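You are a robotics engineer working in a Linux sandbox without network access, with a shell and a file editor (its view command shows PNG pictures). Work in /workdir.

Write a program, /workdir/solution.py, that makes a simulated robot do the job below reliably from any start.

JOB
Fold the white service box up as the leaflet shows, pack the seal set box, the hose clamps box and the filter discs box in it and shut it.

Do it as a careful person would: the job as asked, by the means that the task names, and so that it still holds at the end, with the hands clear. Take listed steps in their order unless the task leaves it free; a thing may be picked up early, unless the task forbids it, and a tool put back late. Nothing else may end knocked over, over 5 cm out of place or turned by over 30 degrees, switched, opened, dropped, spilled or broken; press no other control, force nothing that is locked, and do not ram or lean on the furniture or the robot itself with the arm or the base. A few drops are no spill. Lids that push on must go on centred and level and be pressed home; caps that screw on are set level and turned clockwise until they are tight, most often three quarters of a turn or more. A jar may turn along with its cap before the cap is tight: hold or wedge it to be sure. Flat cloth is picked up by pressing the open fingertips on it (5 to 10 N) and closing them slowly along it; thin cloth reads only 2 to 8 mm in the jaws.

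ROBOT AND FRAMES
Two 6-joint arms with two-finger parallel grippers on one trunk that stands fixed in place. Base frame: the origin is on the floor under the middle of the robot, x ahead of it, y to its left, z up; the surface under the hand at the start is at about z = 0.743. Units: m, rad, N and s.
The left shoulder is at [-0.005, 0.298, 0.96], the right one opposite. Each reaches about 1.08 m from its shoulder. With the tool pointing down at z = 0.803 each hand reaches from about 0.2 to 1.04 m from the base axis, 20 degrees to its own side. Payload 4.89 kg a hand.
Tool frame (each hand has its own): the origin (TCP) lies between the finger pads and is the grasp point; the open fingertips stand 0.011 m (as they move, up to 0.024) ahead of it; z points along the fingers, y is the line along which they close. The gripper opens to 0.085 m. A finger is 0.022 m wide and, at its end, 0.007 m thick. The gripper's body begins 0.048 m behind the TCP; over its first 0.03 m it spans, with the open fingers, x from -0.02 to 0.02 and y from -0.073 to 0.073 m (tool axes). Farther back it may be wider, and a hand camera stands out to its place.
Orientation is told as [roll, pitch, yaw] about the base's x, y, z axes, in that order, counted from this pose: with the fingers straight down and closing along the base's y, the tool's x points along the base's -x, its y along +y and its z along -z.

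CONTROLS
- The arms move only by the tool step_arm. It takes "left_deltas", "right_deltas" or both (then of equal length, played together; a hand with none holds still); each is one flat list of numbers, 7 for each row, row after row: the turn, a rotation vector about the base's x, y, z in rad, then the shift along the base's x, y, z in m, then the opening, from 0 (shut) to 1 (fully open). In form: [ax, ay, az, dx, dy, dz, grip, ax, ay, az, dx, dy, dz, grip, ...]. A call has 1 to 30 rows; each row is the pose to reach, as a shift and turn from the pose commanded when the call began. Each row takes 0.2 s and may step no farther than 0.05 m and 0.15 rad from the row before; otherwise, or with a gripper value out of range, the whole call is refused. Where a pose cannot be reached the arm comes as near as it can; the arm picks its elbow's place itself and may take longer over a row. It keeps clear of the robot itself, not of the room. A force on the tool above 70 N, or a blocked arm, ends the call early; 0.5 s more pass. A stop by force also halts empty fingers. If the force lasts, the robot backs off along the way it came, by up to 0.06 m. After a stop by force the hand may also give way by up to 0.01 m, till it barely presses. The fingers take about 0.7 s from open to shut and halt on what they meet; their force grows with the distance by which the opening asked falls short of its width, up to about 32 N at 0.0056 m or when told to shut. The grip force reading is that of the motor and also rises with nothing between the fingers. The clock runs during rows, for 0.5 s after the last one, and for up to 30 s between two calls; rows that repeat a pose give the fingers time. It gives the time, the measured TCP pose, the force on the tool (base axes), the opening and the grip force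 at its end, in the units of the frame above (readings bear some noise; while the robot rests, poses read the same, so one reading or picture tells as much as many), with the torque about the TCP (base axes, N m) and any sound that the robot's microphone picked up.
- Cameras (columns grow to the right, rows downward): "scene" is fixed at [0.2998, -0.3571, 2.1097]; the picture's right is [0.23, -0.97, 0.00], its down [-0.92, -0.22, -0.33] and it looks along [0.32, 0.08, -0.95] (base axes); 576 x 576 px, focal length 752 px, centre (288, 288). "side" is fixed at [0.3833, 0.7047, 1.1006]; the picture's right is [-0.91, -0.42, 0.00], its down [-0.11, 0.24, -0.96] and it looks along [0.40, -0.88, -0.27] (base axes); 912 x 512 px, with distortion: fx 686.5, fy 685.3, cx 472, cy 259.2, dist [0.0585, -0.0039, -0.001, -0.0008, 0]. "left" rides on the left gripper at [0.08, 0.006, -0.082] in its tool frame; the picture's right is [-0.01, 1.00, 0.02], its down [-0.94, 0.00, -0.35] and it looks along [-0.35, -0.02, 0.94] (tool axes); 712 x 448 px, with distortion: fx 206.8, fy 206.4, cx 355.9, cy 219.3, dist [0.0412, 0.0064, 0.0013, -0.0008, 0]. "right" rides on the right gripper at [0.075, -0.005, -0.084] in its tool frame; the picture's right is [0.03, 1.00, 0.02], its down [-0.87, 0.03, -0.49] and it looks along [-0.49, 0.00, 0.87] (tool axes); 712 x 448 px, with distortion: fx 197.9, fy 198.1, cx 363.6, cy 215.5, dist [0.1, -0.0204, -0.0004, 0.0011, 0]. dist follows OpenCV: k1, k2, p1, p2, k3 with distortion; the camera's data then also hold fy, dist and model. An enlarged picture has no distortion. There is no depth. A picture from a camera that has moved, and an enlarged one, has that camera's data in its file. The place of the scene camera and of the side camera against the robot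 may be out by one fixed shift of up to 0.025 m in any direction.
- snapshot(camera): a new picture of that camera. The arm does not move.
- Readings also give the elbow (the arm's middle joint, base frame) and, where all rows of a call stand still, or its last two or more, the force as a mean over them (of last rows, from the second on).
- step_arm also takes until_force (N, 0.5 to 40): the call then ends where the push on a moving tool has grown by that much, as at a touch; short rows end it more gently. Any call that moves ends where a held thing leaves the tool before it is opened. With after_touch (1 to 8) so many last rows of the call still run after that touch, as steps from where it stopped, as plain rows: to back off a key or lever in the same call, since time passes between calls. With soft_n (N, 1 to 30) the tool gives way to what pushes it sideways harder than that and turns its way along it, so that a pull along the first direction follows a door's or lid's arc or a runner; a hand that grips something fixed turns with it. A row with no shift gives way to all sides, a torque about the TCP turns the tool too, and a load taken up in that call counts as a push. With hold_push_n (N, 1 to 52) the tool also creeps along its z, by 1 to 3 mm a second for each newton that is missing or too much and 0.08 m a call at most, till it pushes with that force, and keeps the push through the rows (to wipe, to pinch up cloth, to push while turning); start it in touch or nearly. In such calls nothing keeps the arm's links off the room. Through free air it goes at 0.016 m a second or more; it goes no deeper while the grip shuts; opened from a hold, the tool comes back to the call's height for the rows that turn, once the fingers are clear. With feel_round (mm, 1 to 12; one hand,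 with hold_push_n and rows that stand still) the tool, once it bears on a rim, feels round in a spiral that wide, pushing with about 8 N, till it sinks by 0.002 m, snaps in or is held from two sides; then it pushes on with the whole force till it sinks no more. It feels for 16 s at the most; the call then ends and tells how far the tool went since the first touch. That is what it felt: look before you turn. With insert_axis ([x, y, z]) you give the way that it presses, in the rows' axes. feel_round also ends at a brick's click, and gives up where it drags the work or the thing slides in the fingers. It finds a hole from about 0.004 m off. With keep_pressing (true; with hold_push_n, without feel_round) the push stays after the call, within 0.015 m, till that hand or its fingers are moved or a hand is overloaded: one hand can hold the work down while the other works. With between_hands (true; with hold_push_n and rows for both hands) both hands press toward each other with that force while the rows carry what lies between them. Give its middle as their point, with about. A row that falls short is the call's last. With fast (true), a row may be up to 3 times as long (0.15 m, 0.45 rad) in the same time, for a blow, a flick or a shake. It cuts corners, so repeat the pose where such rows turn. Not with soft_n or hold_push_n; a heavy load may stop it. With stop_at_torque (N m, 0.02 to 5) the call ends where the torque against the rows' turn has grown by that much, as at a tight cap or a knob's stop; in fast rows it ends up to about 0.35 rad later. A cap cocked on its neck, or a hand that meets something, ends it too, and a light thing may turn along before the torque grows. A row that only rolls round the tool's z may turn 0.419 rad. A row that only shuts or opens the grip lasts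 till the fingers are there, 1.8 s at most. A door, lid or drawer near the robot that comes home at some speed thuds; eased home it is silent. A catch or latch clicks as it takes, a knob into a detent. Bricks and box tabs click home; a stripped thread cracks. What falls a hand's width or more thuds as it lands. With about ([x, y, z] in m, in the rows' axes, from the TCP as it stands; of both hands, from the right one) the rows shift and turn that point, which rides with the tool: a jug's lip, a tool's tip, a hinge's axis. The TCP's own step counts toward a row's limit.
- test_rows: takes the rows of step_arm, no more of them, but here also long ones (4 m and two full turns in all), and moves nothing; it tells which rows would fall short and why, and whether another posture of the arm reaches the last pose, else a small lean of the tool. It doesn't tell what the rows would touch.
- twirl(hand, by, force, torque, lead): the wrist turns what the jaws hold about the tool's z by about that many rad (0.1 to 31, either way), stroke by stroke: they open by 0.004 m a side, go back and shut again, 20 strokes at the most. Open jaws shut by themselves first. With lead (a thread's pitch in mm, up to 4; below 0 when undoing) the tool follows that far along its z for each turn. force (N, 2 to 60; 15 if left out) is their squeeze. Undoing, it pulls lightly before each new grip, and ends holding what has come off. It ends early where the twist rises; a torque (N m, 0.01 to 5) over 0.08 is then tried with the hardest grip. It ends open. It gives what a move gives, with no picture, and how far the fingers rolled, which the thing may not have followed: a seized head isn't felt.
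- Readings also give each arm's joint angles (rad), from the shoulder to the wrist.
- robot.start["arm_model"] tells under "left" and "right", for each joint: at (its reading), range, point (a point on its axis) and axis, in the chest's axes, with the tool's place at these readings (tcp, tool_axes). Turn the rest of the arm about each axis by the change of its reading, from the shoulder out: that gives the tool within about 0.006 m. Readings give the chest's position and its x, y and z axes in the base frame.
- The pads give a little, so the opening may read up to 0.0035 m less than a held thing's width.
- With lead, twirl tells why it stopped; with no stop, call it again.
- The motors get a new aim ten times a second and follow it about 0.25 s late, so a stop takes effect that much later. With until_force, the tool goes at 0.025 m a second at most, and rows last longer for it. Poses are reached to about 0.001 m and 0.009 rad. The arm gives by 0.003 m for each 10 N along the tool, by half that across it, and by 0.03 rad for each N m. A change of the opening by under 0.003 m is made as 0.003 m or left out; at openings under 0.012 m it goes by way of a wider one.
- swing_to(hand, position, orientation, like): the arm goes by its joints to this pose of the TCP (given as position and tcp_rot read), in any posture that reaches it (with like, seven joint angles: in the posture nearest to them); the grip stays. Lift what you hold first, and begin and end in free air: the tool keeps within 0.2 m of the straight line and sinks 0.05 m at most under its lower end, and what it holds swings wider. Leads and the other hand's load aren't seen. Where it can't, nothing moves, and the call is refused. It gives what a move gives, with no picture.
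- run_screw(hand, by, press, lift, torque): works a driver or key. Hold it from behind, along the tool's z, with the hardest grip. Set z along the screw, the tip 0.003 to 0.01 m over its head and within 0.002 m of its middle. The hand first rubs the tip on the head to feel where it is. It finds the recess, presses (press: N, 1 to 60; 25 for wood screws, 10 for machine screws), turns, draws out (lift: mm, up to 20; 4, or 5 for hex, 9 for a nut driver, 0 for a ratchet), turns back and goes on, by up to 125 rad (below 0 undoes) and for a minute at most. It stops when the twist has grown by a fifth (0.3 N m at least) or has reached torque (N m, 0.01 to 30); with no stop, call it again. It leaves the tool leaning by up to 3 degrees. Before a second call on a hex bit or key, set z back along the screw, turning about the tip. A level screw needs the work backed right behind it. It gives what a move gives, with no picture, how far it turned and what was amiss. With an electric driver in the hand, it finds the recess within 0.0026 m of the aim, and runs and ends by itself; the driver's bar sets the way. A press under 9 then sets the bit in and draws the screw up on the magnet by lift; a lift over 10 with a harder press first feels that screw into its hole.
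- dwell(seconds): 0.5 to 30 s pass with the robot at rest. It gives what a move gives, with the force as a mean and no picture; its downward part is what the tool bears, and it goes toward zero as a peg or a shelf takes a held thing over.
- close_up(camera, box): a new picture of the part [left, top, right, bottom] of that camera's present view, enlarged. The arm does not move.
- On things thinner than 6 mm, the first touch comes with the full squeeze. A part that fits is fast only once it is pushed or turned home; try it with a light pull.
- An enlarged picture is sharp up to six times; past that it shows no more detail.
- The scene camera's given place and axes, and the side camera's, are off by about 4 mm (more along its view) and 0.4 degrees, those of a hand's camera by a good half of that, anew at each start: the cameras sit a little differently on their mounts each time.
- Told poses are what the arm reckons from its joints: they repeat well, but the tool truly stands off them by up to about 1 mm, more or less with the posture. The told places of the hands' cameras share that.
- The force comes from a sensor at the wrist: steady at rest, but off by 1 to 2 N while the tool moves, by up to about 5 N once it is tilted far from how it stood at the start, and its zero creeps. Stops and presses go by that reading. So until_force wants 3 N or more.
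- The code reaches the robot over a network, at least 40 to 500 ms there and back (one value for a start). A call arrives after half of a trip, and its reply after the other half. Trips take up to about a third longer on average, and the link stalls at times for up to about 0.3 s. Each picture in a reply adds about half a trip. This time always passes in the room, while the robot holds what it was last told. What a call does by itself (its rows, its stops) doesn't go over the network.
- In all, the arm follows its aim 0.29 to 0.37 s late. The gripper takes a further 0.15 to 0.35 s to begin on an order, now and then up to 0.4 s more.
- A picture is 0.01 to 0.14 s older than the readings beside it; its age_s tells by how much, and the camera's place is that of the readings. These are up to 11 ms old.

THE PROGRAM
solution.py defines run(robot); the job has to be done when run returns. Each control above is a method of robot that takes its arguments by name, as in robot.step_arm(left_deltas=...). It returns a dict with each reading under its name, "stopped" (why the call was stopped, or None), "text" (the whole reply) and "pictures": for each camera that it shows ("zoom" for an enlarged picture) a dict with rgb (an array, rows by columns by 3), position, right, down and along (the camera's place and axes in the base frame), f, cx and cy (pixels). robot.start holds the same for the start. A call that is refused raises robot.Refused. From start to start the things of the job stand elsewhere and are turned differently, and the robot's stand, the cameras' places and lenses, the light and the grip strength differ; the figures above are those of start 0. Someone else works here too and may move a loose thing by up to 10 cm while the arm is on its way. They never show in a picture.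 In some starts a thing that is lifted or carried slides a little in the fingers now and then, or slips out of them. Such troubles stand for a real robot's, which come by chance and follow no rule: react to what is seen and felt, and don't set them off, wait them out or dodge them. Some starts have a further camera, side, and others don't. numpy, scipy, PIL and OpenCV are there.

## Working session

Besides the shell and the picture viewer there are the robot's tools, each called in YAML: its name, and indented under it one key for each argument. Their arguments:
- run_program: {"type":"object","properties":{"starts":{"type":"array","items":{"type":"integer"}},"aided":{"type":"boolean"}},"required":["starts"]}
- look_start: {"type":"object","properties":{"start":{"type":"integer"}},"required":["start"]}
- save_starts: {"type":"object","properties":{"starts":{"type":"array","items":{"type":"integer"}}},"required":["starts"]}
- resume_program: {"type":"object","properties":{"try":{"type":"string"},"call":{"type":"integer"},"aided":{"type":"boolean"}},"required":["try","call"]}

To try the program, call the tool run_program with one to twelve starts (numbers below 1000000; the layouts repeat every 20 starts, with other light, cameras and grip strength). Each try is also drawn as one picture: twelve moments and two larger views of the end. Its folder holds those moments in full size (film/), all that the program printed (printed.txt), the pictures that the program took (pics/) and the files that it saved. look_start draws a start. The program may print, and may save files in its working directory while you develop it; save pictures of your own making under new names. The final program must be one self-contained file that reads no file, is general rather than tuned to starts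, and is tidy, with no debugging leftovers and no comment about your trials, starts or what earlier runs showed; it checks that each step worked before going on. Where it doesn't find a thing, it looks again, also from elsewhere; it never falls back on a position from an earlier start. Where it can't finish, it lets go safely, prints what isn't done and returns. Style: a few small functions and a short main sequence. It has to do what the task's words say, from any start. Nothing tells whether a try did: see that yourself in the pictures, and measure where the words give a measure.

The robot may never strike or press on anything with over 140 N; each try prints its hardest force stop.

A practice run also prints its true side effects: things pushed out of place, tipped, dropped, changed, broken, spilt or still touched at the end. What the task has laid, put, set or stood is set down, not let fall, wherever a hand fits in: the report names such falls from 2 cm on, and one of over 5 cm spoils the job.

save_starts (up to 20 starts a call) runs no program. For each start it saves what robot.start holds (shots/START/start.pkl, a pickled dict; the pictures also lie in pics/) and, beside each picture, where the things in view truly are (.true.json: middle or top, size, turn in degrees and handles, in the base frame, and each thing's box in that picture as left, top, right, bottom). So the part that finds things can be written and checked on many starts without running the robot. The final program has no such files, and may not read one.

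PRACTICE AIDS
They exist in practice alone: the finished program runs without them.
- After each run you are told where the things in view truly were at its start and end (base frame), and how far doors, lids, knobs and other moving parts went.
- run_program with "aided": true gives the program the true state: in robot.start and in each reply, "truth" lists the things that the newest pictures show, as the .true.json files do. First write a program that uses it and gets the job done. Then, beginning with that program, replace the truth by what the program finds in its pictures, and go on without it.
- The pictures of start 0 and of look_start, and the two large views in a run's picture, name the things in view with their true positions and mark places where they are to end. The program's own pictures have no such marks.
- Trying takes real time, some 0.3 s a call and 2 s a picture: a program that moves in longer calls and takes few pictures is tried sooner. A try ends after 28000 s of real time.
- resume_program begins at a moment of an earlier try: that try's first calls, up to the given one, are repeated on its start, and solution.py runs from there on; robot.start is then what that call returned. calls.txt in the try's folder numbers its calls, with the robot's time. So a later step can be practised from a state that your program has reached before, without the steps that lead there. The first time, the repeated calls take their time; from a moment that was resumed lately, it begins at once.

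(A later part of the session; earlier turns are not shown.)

View /workdir/my/scenes0.png

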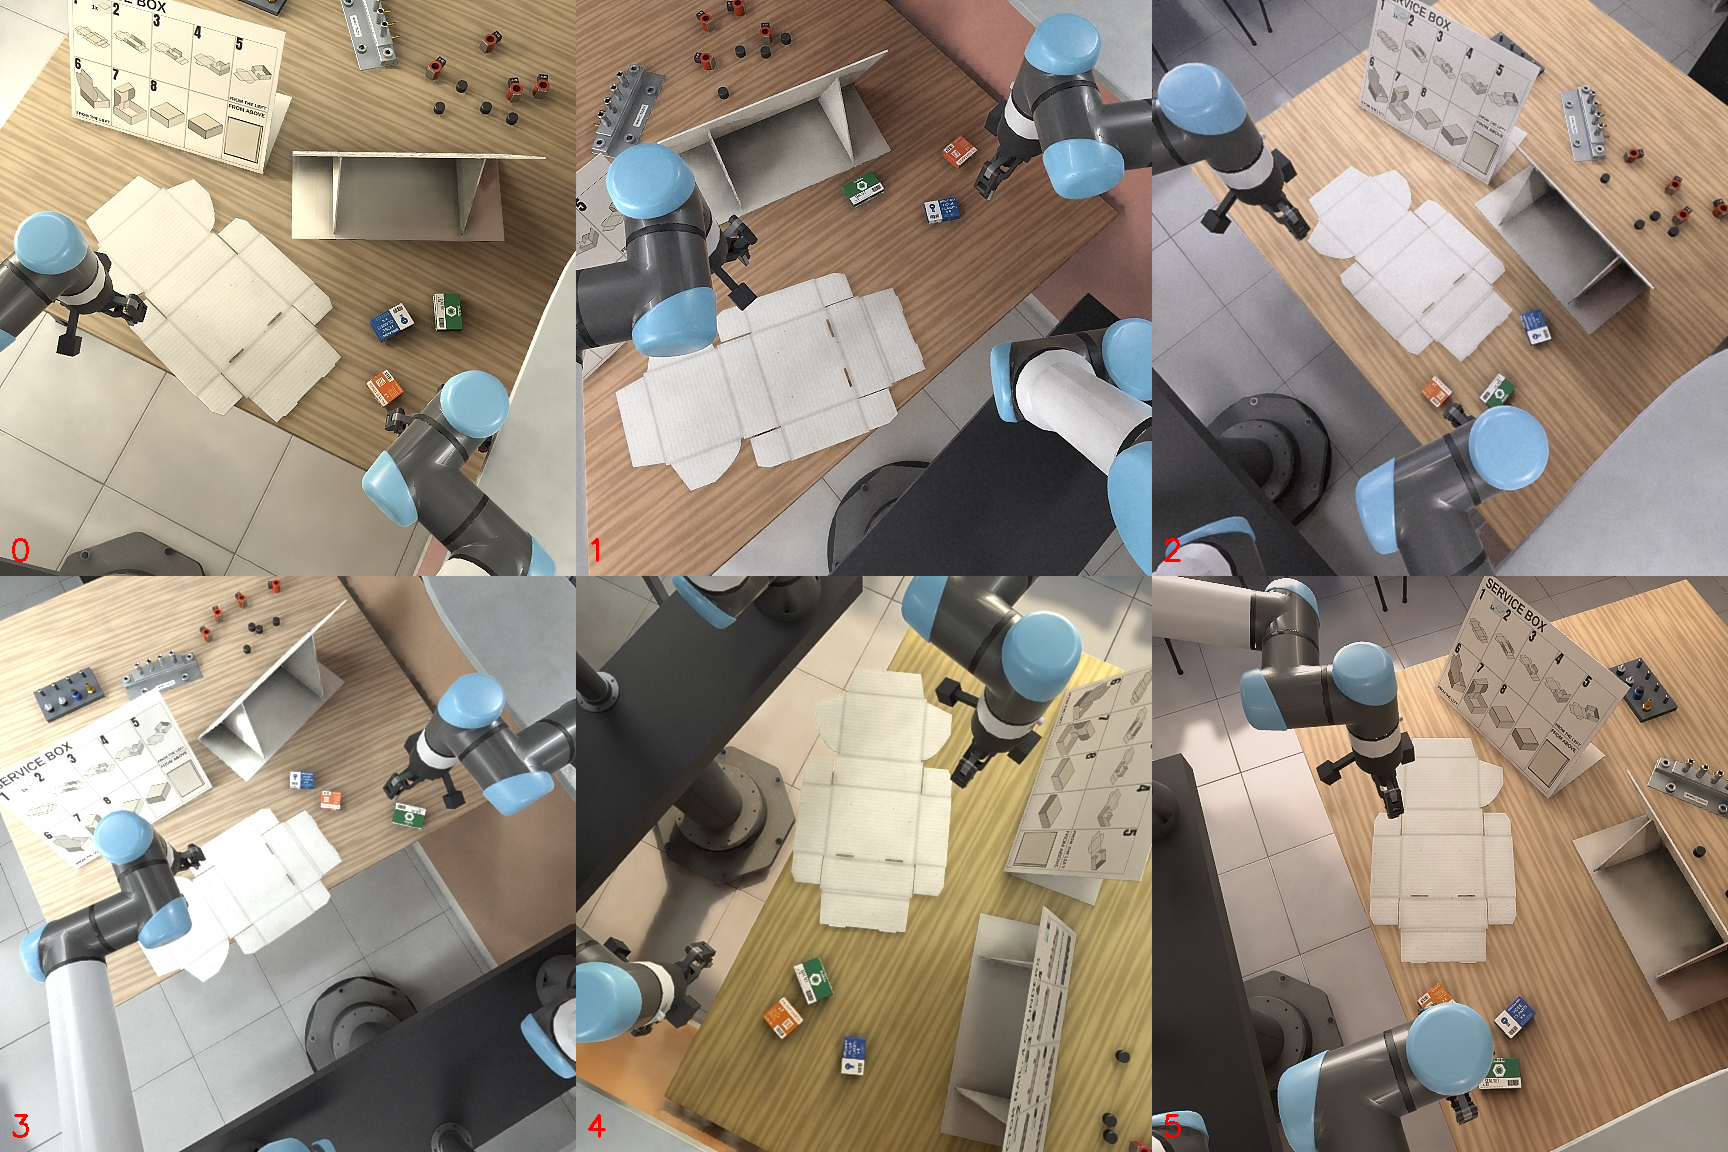

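View /workdir/my/scenes1.png

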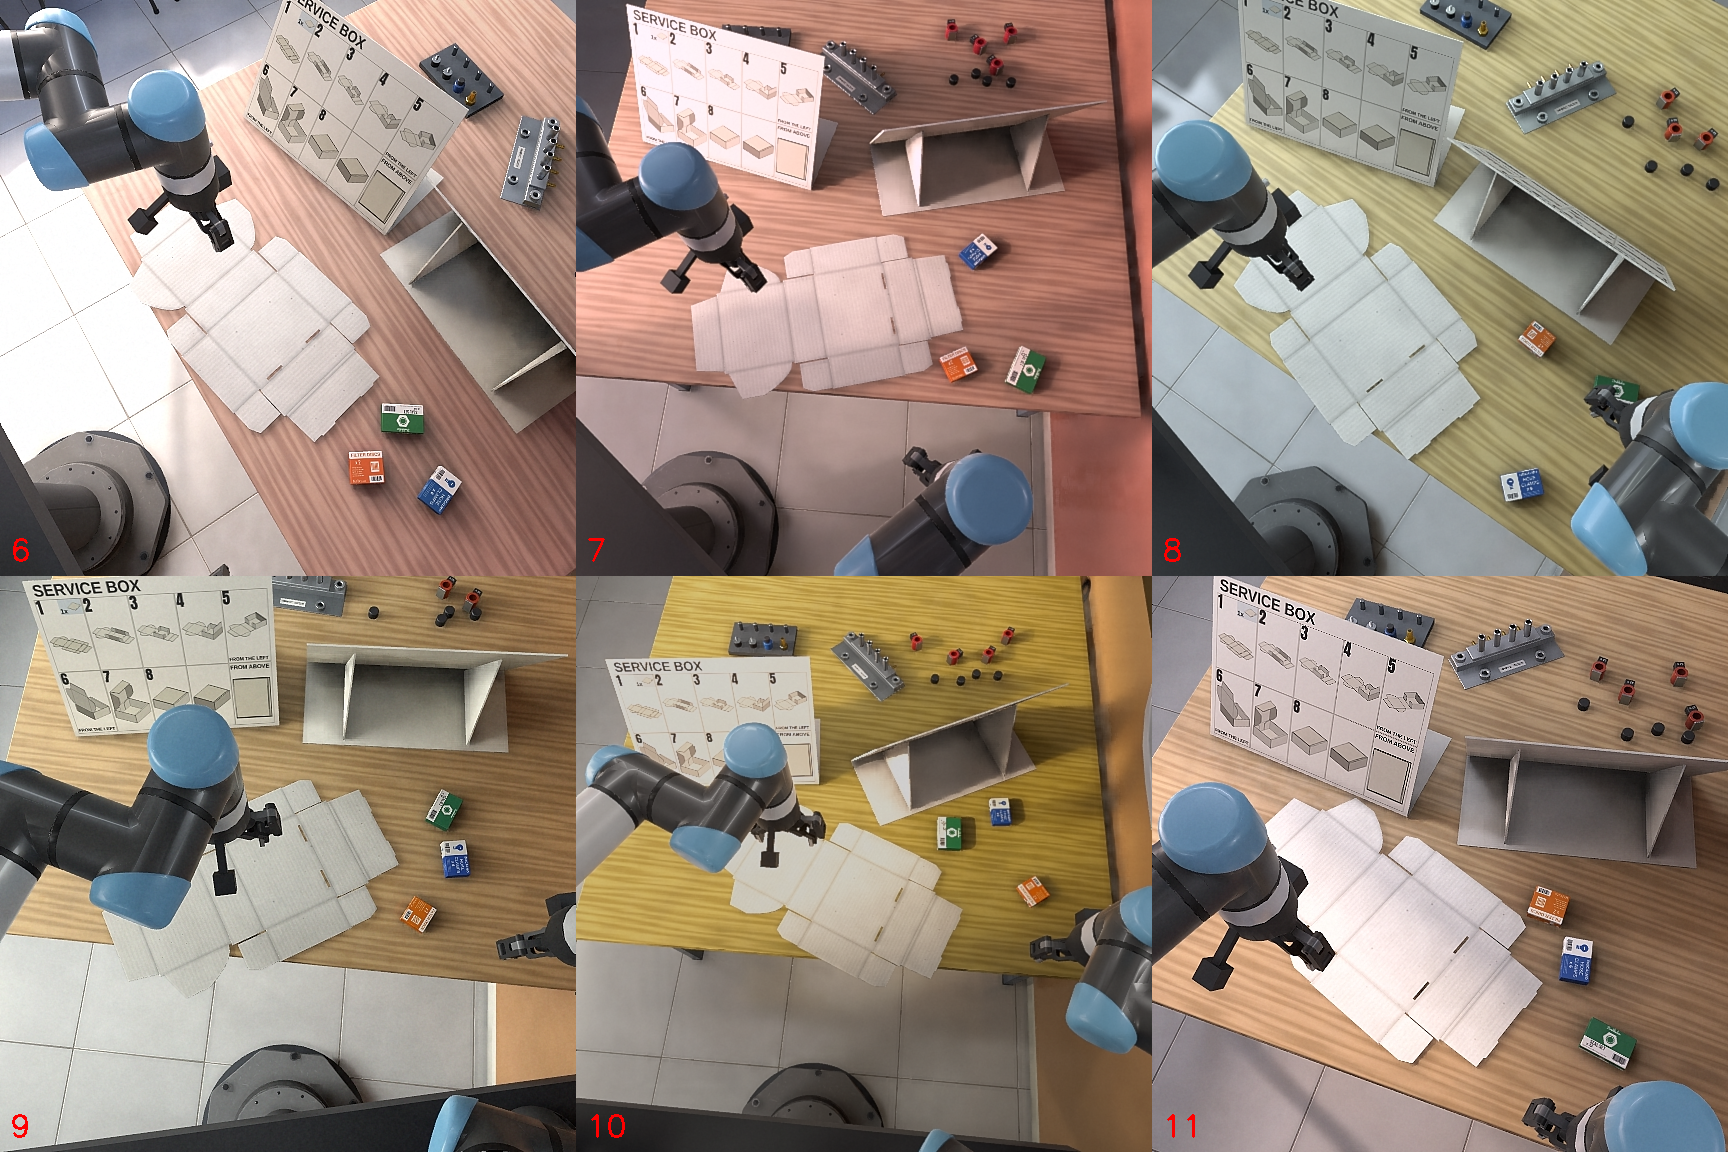

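View /workdir/my/scenes2.png

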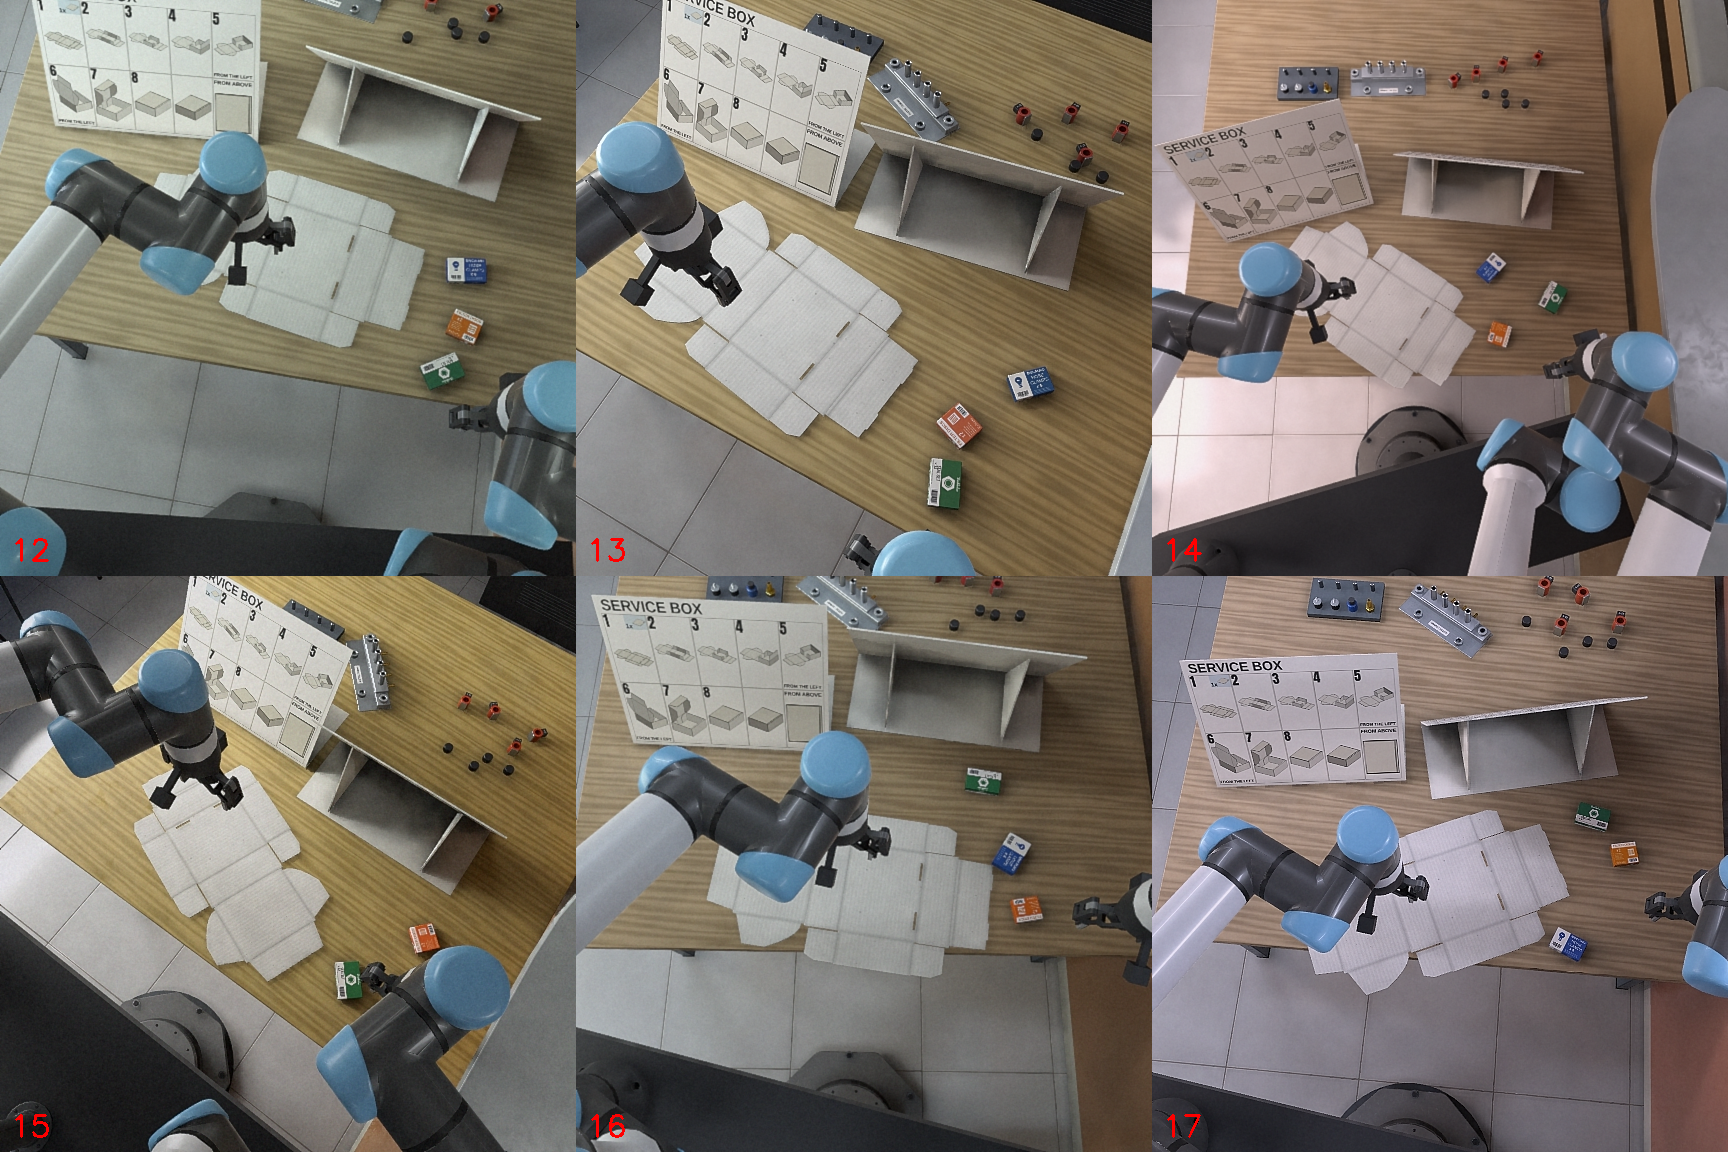

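```bash
cd /workdir && cat > my/tr.py <<'E'
import json,glob,numpy as np,pickle
def truth(i):
    T={}
    for f in glob.glob(f'/workdir/shots/{i}/pics/*.true.json'):
        for t in json.load(open(f))['things']:
            T[t['name'].replace('white service box','B')]=t
    return T
if __name__=='__main__':
    names=set()
    for i in range(20):
        T=truth(i); names|=set(T)
        s=pickle.load(open(f'/workdir/shots/{i}/start.pkl','rb'))
        b=T['B']
        print(i,b['centre'],b['size'],b['yaw'],T.get('B inside',{}).get('size'),[ (T[n]['centre'][:2],[int(1000*x) for x in T[n]['size']]) for n in ('seal set box','hose clamps box','filter discs box') if n in T])
    print(names)
    for i in (0,4,15):
        T=truth(i); b=T['B']; y=np.radians(b['yaw']); R=np.array([[np.cos(y),-np.sin(y),0],[np.sin(y),np.cos(y),0],[0,0,1]])
        L=lambda p:np.round((np.array(p)-b['centre'])@R*1000).astype(int).tolist()
        for n,t in sorted(T.items()):
            if 'pivot' in t: print(n,'c',L(t['centre']),'p',L(t['pivot']),'ax',np.round(np.array(t['axis'])@R,1),[L(h) for h in t.get('handles',[])],t['shut_open'],t['now'])
E
python3 my/tr.py
cat > solution.py <<'E'
import numpy as np
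def run(robot):
    r=robot.close_up(camera='side', box=[0,130,330,430])
    r=robot.close_up(camera='side', box=[0,170,170,290])
    r=robot.close_up(camera='side', box=[150,150,320,270])
    r=robot.close_up(camera='side', box=[40,270,210,400])
    r=robot.close_up(camera='side', box=[180,220,350,350])
    r=robot.close_up(camera='scene', box=[70,160,350,440])
    r=robot.close_up(camera='scene', box=[200,280,350,430])
    r=robot.close_up(camera='side', box=[480,330,700,420])
    r=robot.close_up(camera='side', box=[270,330,520,450])
    print(r['text'])
E
```

```text
0 [0.679, -0.151, 0.745] [0.183, 0.153, 0.003] -32.0 [0.156, 0.116] [([0.77, -0.555], [71, 47, 17]), ([0.725, -0.455], [71, 46, 19]), ([0.6, -0.465], [52, 48, 17])]
1 [0.452, -0.092, 0.741] [0.183, 0.153, 0.003] -25.0 [0.156, 0.116] [([0.629, -0.43], [72, 48, 18]), ([0.481, -0.509], [66, 42, 17]), ([0.547, -0.635], [55, 50, 19])]
2 [0.732, -0.122, 0.732] [0.183, 0.153, 0.003] -3.0 [0.156, 0.116] [([0.639, -0.434], [70, 46, 19]), ([0.809, -0.402], [73, 47, 17]), ([0.549, -0.335], [51, 46, 17])]
3 [0.646, 0.102, 0.734] [0.183, 0.153, 0.003] 6.0 [0.156, 0.116] [([0.606, -0.337], [80, 53, 18]), ([0.832, -0.131], [66, 42, 17]), ([0.743, -0.172], [52, 47, 17])]
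4 [0.518, 0.146, 0.75] [0.183, 0.153, 0.003] 33.0 [0.156, 0.116] [([0.624, -0.171], [77, 52, 18]), ([0.773, -0.23], [65, 42, 19]), ([0.624, -0.262], [59, 54, 17])]
5 [0.629, 0.098, 0.744] [0.183, 0.153, 0.003] -21.0 [0.156, 0.116] [([0.573, -0.334], [78, 52, 17]), ([0.643, -0.253], [70, 45, 19]), ([0.511, -0.172], [57, 52, 19])]
6 [0.66, -0.043, 0.734] [0.183, 0.153, 0.003] 7.0 [0.156, 0.116] [([0.753, -0.327], [74, 49, 18]), ([0.726, -0.457], [68, 44, 18]), ([0.648, -0.353], [58, 53, 19])]
7 [0.696, -0.045, 0.741] [0.183, 0.153, 0.003] 52.0 [0.156, 0.116] [([0.823, -0.39], [81, 54, 19]), ([0.966, -0.161], [71, 46, 19]), ([0.743, -0.281], [59, 53, 18])]
8 [0.539, 0.133, 0.749] [0.183, 0.153, 0.003] -5.0 [0.156, 0.116] [([0.786, -0.253], [78, 52, 18]), ([0.549, -0.241], [68, 44, 17]), ([0.758, -0.083], [52, 48, 18])]
9 [0.594, -0.075, 0.737] [0.183, 0.153, 0.003] 18.0 [0.156, 0.116] [([0.674, -0.408], [70, 47, 17]), ([0.573, -0.41], [69, 44, 19]), ([0.475, -0.319], [52, 47, 17])]
10 [0.613, -0.114, 0.74] [0.183, 0.153, 0.003] -22.0 [0.156, 0.116] [([0.791, -0.306], [79, 53, 17]), ([0.858, -0.426], [67, 43, 18]), ([0.665, -0.498], [54, 49, 17])]
11 [0.691, 0.121, 0.745] [0.183, 0.153, 0.003] -8.0 [0.156, 0.116] [([0.711, -0.23], [74, 49, 19]), ([0.804, -0.129], [71, 45, 19]), ([0.864, -0.046], [59, 54, 18])]
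12 [0.664, -0.08, 0.745] [0.183, 0.153, 0.003] -16.0 [0.156, 0.116] [([0.45, -0.34], [71, 47, 19]), ([0.65, -0.386], [74, 47, 18]), ([0.537, -0.382], [56, 51, 18])]
13 [0.744, 0.125, 0.732] [0.183, 0.153, 0.003] -2.0 [0.156, 0.116] [([0.673, -0.241], [74, 49, 19]), ([0.9, -0.269], [69, 44, 17]), ([0.767, -0.209], [58, 52, 17])]
14 [0.535, -0.126, 0.734] [0.183, 0.153, 0.003] -49.0 [0.156, 0.116] [([0.464, -0.554], [75, 50, 17]), ([0.586, -0.416], [72, 46, 18]), ([0.407, -0.386], [56, 51, 17])]
15 [0.576, 0.096, 0.733] [0.183, 0.153, 0.003] 158.0 [0.156, 0.116] [([0.482, -0.33], [75, 50, 17]), ([0.524, -0.446], [75, 48, 17]), ([0.652, -0.414], [55, 50, 17])]
16 [0.553, 0.049, 0.75] [0.183, 0.153, 0.003] 5.0 [0.156, 0.116] [([0.832, -0.101], [70, 47, 17]), ([0.688, -0.185], [74, 48, 19]), ([0.582, -0.233], [51, 46, 18])]
17 [0.657, -0.004, 0.734] [0.183, 0.153, 0.003] 32.0 [0.156, 0.116] [([0.879, -0.248], [69, 46, 18]), ([0.59, -0.242], [67, 43, 19]), ([0.809, -0.328], [52, 47, 18])]
18 [0.666, -0.093, 0.742] [0.183, 0.153, 0.003] 21.0 [0.156, 0.116] [([0.548, -0.517], [77, 51, 18]), ([0.516, -0.298], [76, 49, 18]), ([0.642, -0.378], [59, 53, 18])]
19 [0.748, 0.003, 0.751] [0.183, 0.153, 0.003] -11.0 [0.156, 0.116] [([0.729, -0.309], [79, 53, 19]), ([0.617, -0.395], [74, 48, 19]), ([0.885, -0.276], [57, 52, 17])]
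{'leaflet', 'hose clamps box', 'B lid flap', 'B left side', 'B right lid wing', 'B', 'B right back ear', 'B left back ear', 'B right side', 'B back wall', 'filter discs box', 'B left front ear', 'B lid', 'B wall top', 'seal set box', 'B right front ear', 'B left lid wing', 'B front wall', 'B inner wall', 'B inside'}
B back wall c [-1, 109, 0] p [-1, 76, 0] ax [1. 0. 0.] [] [90.0, 0.0] -0.0
B front wall c [0, -110, 0] p [0, -77, 0] ax [-1. -0.  0.] [] [90.0, 0.0] -0.0
B inner wall c [1, -180, 0] p [1, -148, 0] ax [-1. -0.  0.] [[1, -205, 0]] [90.0, 0.0] -0.0
B left back ear c [-125, 102, 0] p [-125, 73, 0] ax [1. 0. 0.] [[-112, 125, 0]] [90.0, 0.0] 0.0
B left front ear c [-124, -103, 0] p [-125, -74, 0] ax [-1. -0.  0.] [[-111, -126, 0]] [90.0, 0.0] -0.0
B left lid wing c [-113, 216, 0] p [-88, 213, 0] ax [-0.  1.  0.] [[-138, 232, 0]] [90.0, 0.0] 0.0
B left side c [-124, -1, 0] p [-92, -1, 0] ax [-0.  1.  0.] [] [90.0, 0.0] -0.0
B lid c [-1, 214, 0] p [-1, 142, 0] ax [1. 0. 0.] [] [90.0, 0.0] -0.0
B lid flap c [-2, 312, 0] p [-2, 284, 0] ax [1. 0. 0.] [[-2, 334, 0]] [90.0, 0.0] -0.0
B right front ear c [124, -102, 0] p [125, -73, 0] ax [-1. -0.  0.] [[120, -124, 0]] [90.0, 0.0] -0.0
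B wall top c [0, -145, 0] p [0, -142, 0] ax [-1. -0.  0.] [] [90.0, 0.0] -0.0
B back wall c [0, 108, 0] p [0, 77, 0] ax [1. 0. 0.] [] [90.0, 0.0] -0.0
B front wall c [0, -110, 0] p [0, -77, 0] ax [-1. -0.  0.] [] [90.0, 0.0] -0.0
B inner wall c [0, -181, 0] p [0, -149, 0] ax [-1. -0.  0.] [[0, -205, 0]] [90.0, 0.0] -0.0
B left front ear c [-124, -103, 0] p [-124, -74, 0] ax [-1. -0.  0.] [[-111, -126, 0]] [90.0, 0.0] -0.0
B lid c [0, 212, 0] p [0, 141, 0] ax [1. 0. 0.] [] [90.0, 0.0] -0.0
B right back ear c [124, 102, 0] p [125, 73, 0] ax [1. 0. 0.] [[119, 125, 0]] [90.0, 0.0] 0.0
B right front ear c [124, -103, 0] p [125, -74, 0] ax [-1. -0.  0.] [[120, -126, 0]] [90.0, 0.0] -0.0
B right lid wing c [112, 216, 0] p [87, 213, 0] ax [ 0. -1.  0.] [[136, 233, 0]] [90.0, 0.0] 0.0
B right side c [124, 0, 0] p [91, -1, 0] ax [ 0. -1.  0.] [] [90.0, 0.0] -0.0
B wall top c [0, -145, 0] p [0, -142, 0] ax [-1. -0.  0.] [] [90.0, 0.0] -0.0
B back wall c [0, 109, 0] p [0, 77, 0] ax [ 1. -0.  0.] [] [90.0, 0.0] -0.0
B front wall c [-1, -109, 0] p [0, -77, 0] ax [-1.  0.  0.] [] [90.0, 0.0] -0.0
B left back ear c [-124, 103, 0] p [-125, 74, 0] ax [ 1. -0.  0.] [[-111, 126, 0]] [90.0, 0.0] 0.0
B left front ear c [-125, -102, 0] p [-126, -73, 0] ax [-1.  0.  0.] [[-112, -125, 0]] [90.0, 0.0] -0.0
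B left side c [-124, 0, 0] p [-92, 0, 0] ax [0. 1. 0.] [] [90.0, 0.0] -0.0
B lid c [0, 213, 0] p [0, 141, 0] ax [ 1. -0.  0.] [] [90.0, 0.0] 0.0
B right back ear c [124, 102, 0] p [125, 72, 0] ax [ 1. -0.  0.] [[120, 124, 0]] [90.0, 0.0] 0.0
B right front ear c [123, -104, 0] p [124, -74, 0] ax [-1.  0.  0.] [[119, -126, 0]] [90.0, 0.0] -0.0
B right lid wing c [112, 216, 0] p [88, 212, 0] ax [-0. -1.  0.] [[137, 232, 0]] [90.0, 0.0] 0.0
B right side c [124, 0, 0] p [91, -1, 0] ax [-0. -1.  0.] [] [90.0, 0.0] -0.0
B wall top c [0, -146, 0] p [-1, -142, 0] ax [-1.  0.  0.] [] [90.0, 0.0] -0.0
```

run_program:
  starts: [0]
  aided: true

```text
start 0: the program ran to its end; ended at 5 s after 9 calls; force stops 0; side effects: none; picture: runs/002_start0/film.png
truly, at the start (base frame, m): white service box middle [0.679, -0.151, 0.745], turned -32.0 degrees; seal set box middle [0.77, -0.555, 0.752], turned -166.0 degrees; white service box inside top [0.68, -0.149, 0.746], turned -32.0 degrees; hose clamps box middle [0.725, -0.455, 0.753], turned 131.0 degrees; filter discs box middle [0.6, -0.465, 0.752], turned 48.0 degrees; white service box left back ear middle [0.627, 0.002, 0.745], turned to 0.0 degrees (shut 90.0, open 0.0); white service box left side middle [0.573, -0.086, 0.745], turned to -0.0 degrees (shut 90.0, open 0.0); white service box left lid wing middle [0.698, 0.092, 0.745], turned to 0.0 degrees (shut 90.0, open 0.0); white service box left front ear middle [0.519, -0.173, 0.745], turned to -0.0 degrees (shut 90.0, open 0.0); white service box back wall middle [0.736, -0.058, 0.745], turned to -0.0 degrees (shut 90.0, open 0.0); white service box inner wall middle [0.584, -0.304, 0.745], turned to -0.0 degrees (shut 90.0, open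 0.0); white service box lid middle [0.791, 0.031, 0.745], turned to -0.0 degrees (shut 90.0, open 0.0); white service box wall top middle [0.602, -0.274, 0.745], turned to -0.0 degrees (shut 90.0, open 0.0); white service box front wall middle [0.621, -0.244, 0.745], turned to -0.0 degrees (shut 90.0, open 0.0); white service box right front ear middle [0.73, -0.303, 0.745], turned to -0.0 degrees (shut 90.0, open 0.0); white service box lid flap middle [0.843, 0.115, 0.745], turned to -0.0 degrees (shut 90.0, open 0.0)
truly, at the end (base frame, m): white service box middle [0.679, -0.151, 0.745], turned -32.0 degrees; seal set box middle [0.77, -0.555, 0.752], turned -166.0 degrees; white service box inside top [0.68, -0.149, 0.746], turned -32.0 degrees; hose clamps box middle [0.725, -0.455, 0.753], turned 131.0 degrees; filter discs box middle [0.6, -0.465, 0.752], turned 48.0 degrees; white service box left back ear middle [0.627, 0.002, 0.745], turned to 0.0 degrees (shut 90.0, open 0.0); white service box left side middle [0.573, -0.086, 0.745], turned to -0.0 degrees (shut 90.0, open 0.0); white service box left lid wing middle [0.698, 0.092, 0.745], turned to 0.0 degrees (shut 90.0, open 0.0); white service box left front ear middle [0.519, -0.173, 0.745], turned to -0.0 degrees (shut 90.0, open 0.0); white service box back wall middle [0.736, -0.058, 0.745], turned to -0.0 degrees (shut 90.0, open 0.0); white service box inner wall middle [0.584, -0.304, 0.745], turned to -0.0 degrees (shut 90.0, open 0.0); white service box lid middle [0.791, 0.031, 0.745], turned to -0.0 degrees (shut 90.0, open 0.0); white service box wall top middle [0.602, -0.274, 0.745], turned to -0.0 degrees (shut 90.0, open 0.0); white service box front wall middle [0.621, -0.244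, 0.745], turned to -0.0 degrees (shut 90.0, open 0.0); white service box right front ear middle [0.73, -0.303, 0.745], turned to -0.0 degrees (shut 90.0, open 0.0); white service box right back ear middle [0.838, -0.129, 0.745], turned to 0.0 degrees (shut 90.0, open 0.0)
truly, parts that move: white service box left back ear turns from 90 (shut) to 0 (open) degrees: 0 at the start, 0 to 0 on the way, 0 at the end; white service box left side turns from 90 (shut) to 0 (open) degrees: -0 at the start, -0 to -0 on the way, -0 at the end; white service box left lid wing turns from 90 (shut) to 0 (open) degrees: 0 at the start, 0 to 0 on the way, 0 at the end; white service box left front ear turns from 90 (shut) to 0 (open) degrees: -0 at the start, -0 to -0 on the way, -0 at the end; white service box back wall turns from 90 (shut) to 0 (open) degrees: -0 at the start, -0 to -0 on the way, -0 at the end; white service box inner wall turns from 90 (shut) to 0 (open) degrees: -0 at the start, -0 to -0 on the way, -0 at the end; white service box lid turns from 90 (shut) to 0 (open) degrees: -0 at the start, -0 to -0 on the way, -0 at the end; white service box wall top turns from 90 (shut) to 0 (open) degrees: -0 at the start, -0 to -0 on the way, -0 at the end
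3.67 times; it has an f, cx and cy of its own
```

```bash
cd /workdir && ls -R runs/002_start0 | head -80; cat runs/002_start0/calls.txt; cat runs/002_start0/printed.txt
```

```text
runs/002_start0:
calls.txt
film
film.png
pics
printed.txt
solution.py

runs/002_start0/film:
00_0s.png
01_0s.png
02_0s.png
03_0s.png
04_0s.png
05_0s.png
06_5s.png
07_5s.png
08_5s.png
09_5s.png
10_5s.png
11_5s.png

runs/002_start0/pics:
000_left.json
000_left.png
000_right.json
000_right.png
000_scene.json
000_scene.png
000_side.json
000_side.png
001_zoom.json
001_zoom.png
002_zoom.json
002_zoom.png
003_zoom.json
003_zoom.png
004_zoom.json
004_zoom.png
005_zoom.json
005_zoom.png
006_zoom.json
006_zoom.png
007_zoom.json
007_zoom.png
008_zoom.json
008_zoom.png
009_zoom.json
009_zoom.png
1 0.2 s close_up
2 0.8 s close_up
3 1.3 s close_up
4 1.8 s close_up
5 2.4 s close_up
6 2.9 s close_up
7 3.4 s close_up
8 3.9 s close_up
9 4.4 s close_up
3.67 times; it has an f, cx and cy of its own
```

View /workdir/runs/002_start0/film.png

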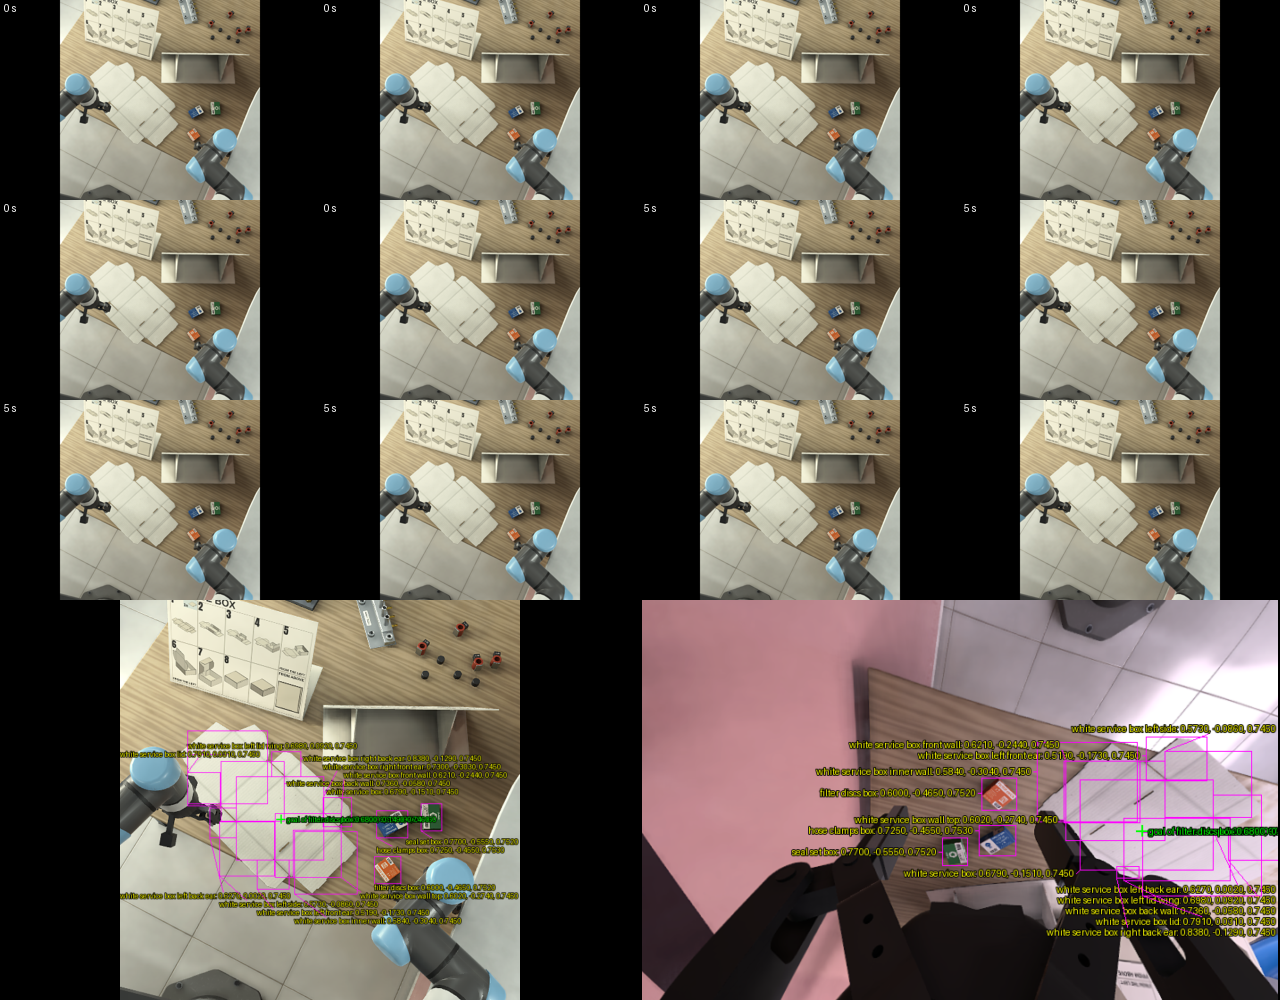

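```bash
cd /workdir && python3 -c "
import cv2,numpy as np
ims=[cv2.imread(f'runs/002_start0/pics/00{i}_zoom.png') for i in range(1,10)]
print([i.shape for i in ims])
def fit(i,w=800,h=560):
    s=min(w/i.shape[1],h/i.shape[0]); j=cv2.resize(i,None,fx=s,fy=s,interpolation=cv2.INTER_CUBIC); o=np.zeros((h,w,3),np.uint8); o[:j.shape[0],:j.shape[1]]=j[:h,:w]; return o
cv2.imwrite('my/a.png',np.vstack([np.hstack([fit(ims[1]),fit(ims[2])]),np.hstack([fit(ims[3]),fit(ims[4])])]))
cv2.imwrite('my/b.png',np.vstack([np.hstack([fit(ims[5],800,800),fit(ims[6],800,800)]),np.hstack([fit(ims[7],800,400),fit(ims[8],800,400)])]))
"
```

```text
[(514, 912, 3), (514, 912, 3), (514, 912, 3), (514, 912, 3), (514, 912, 3), (576, 576, 3), (576, 576, 3), (514, 912, 3), (514, 912, 3)]
```

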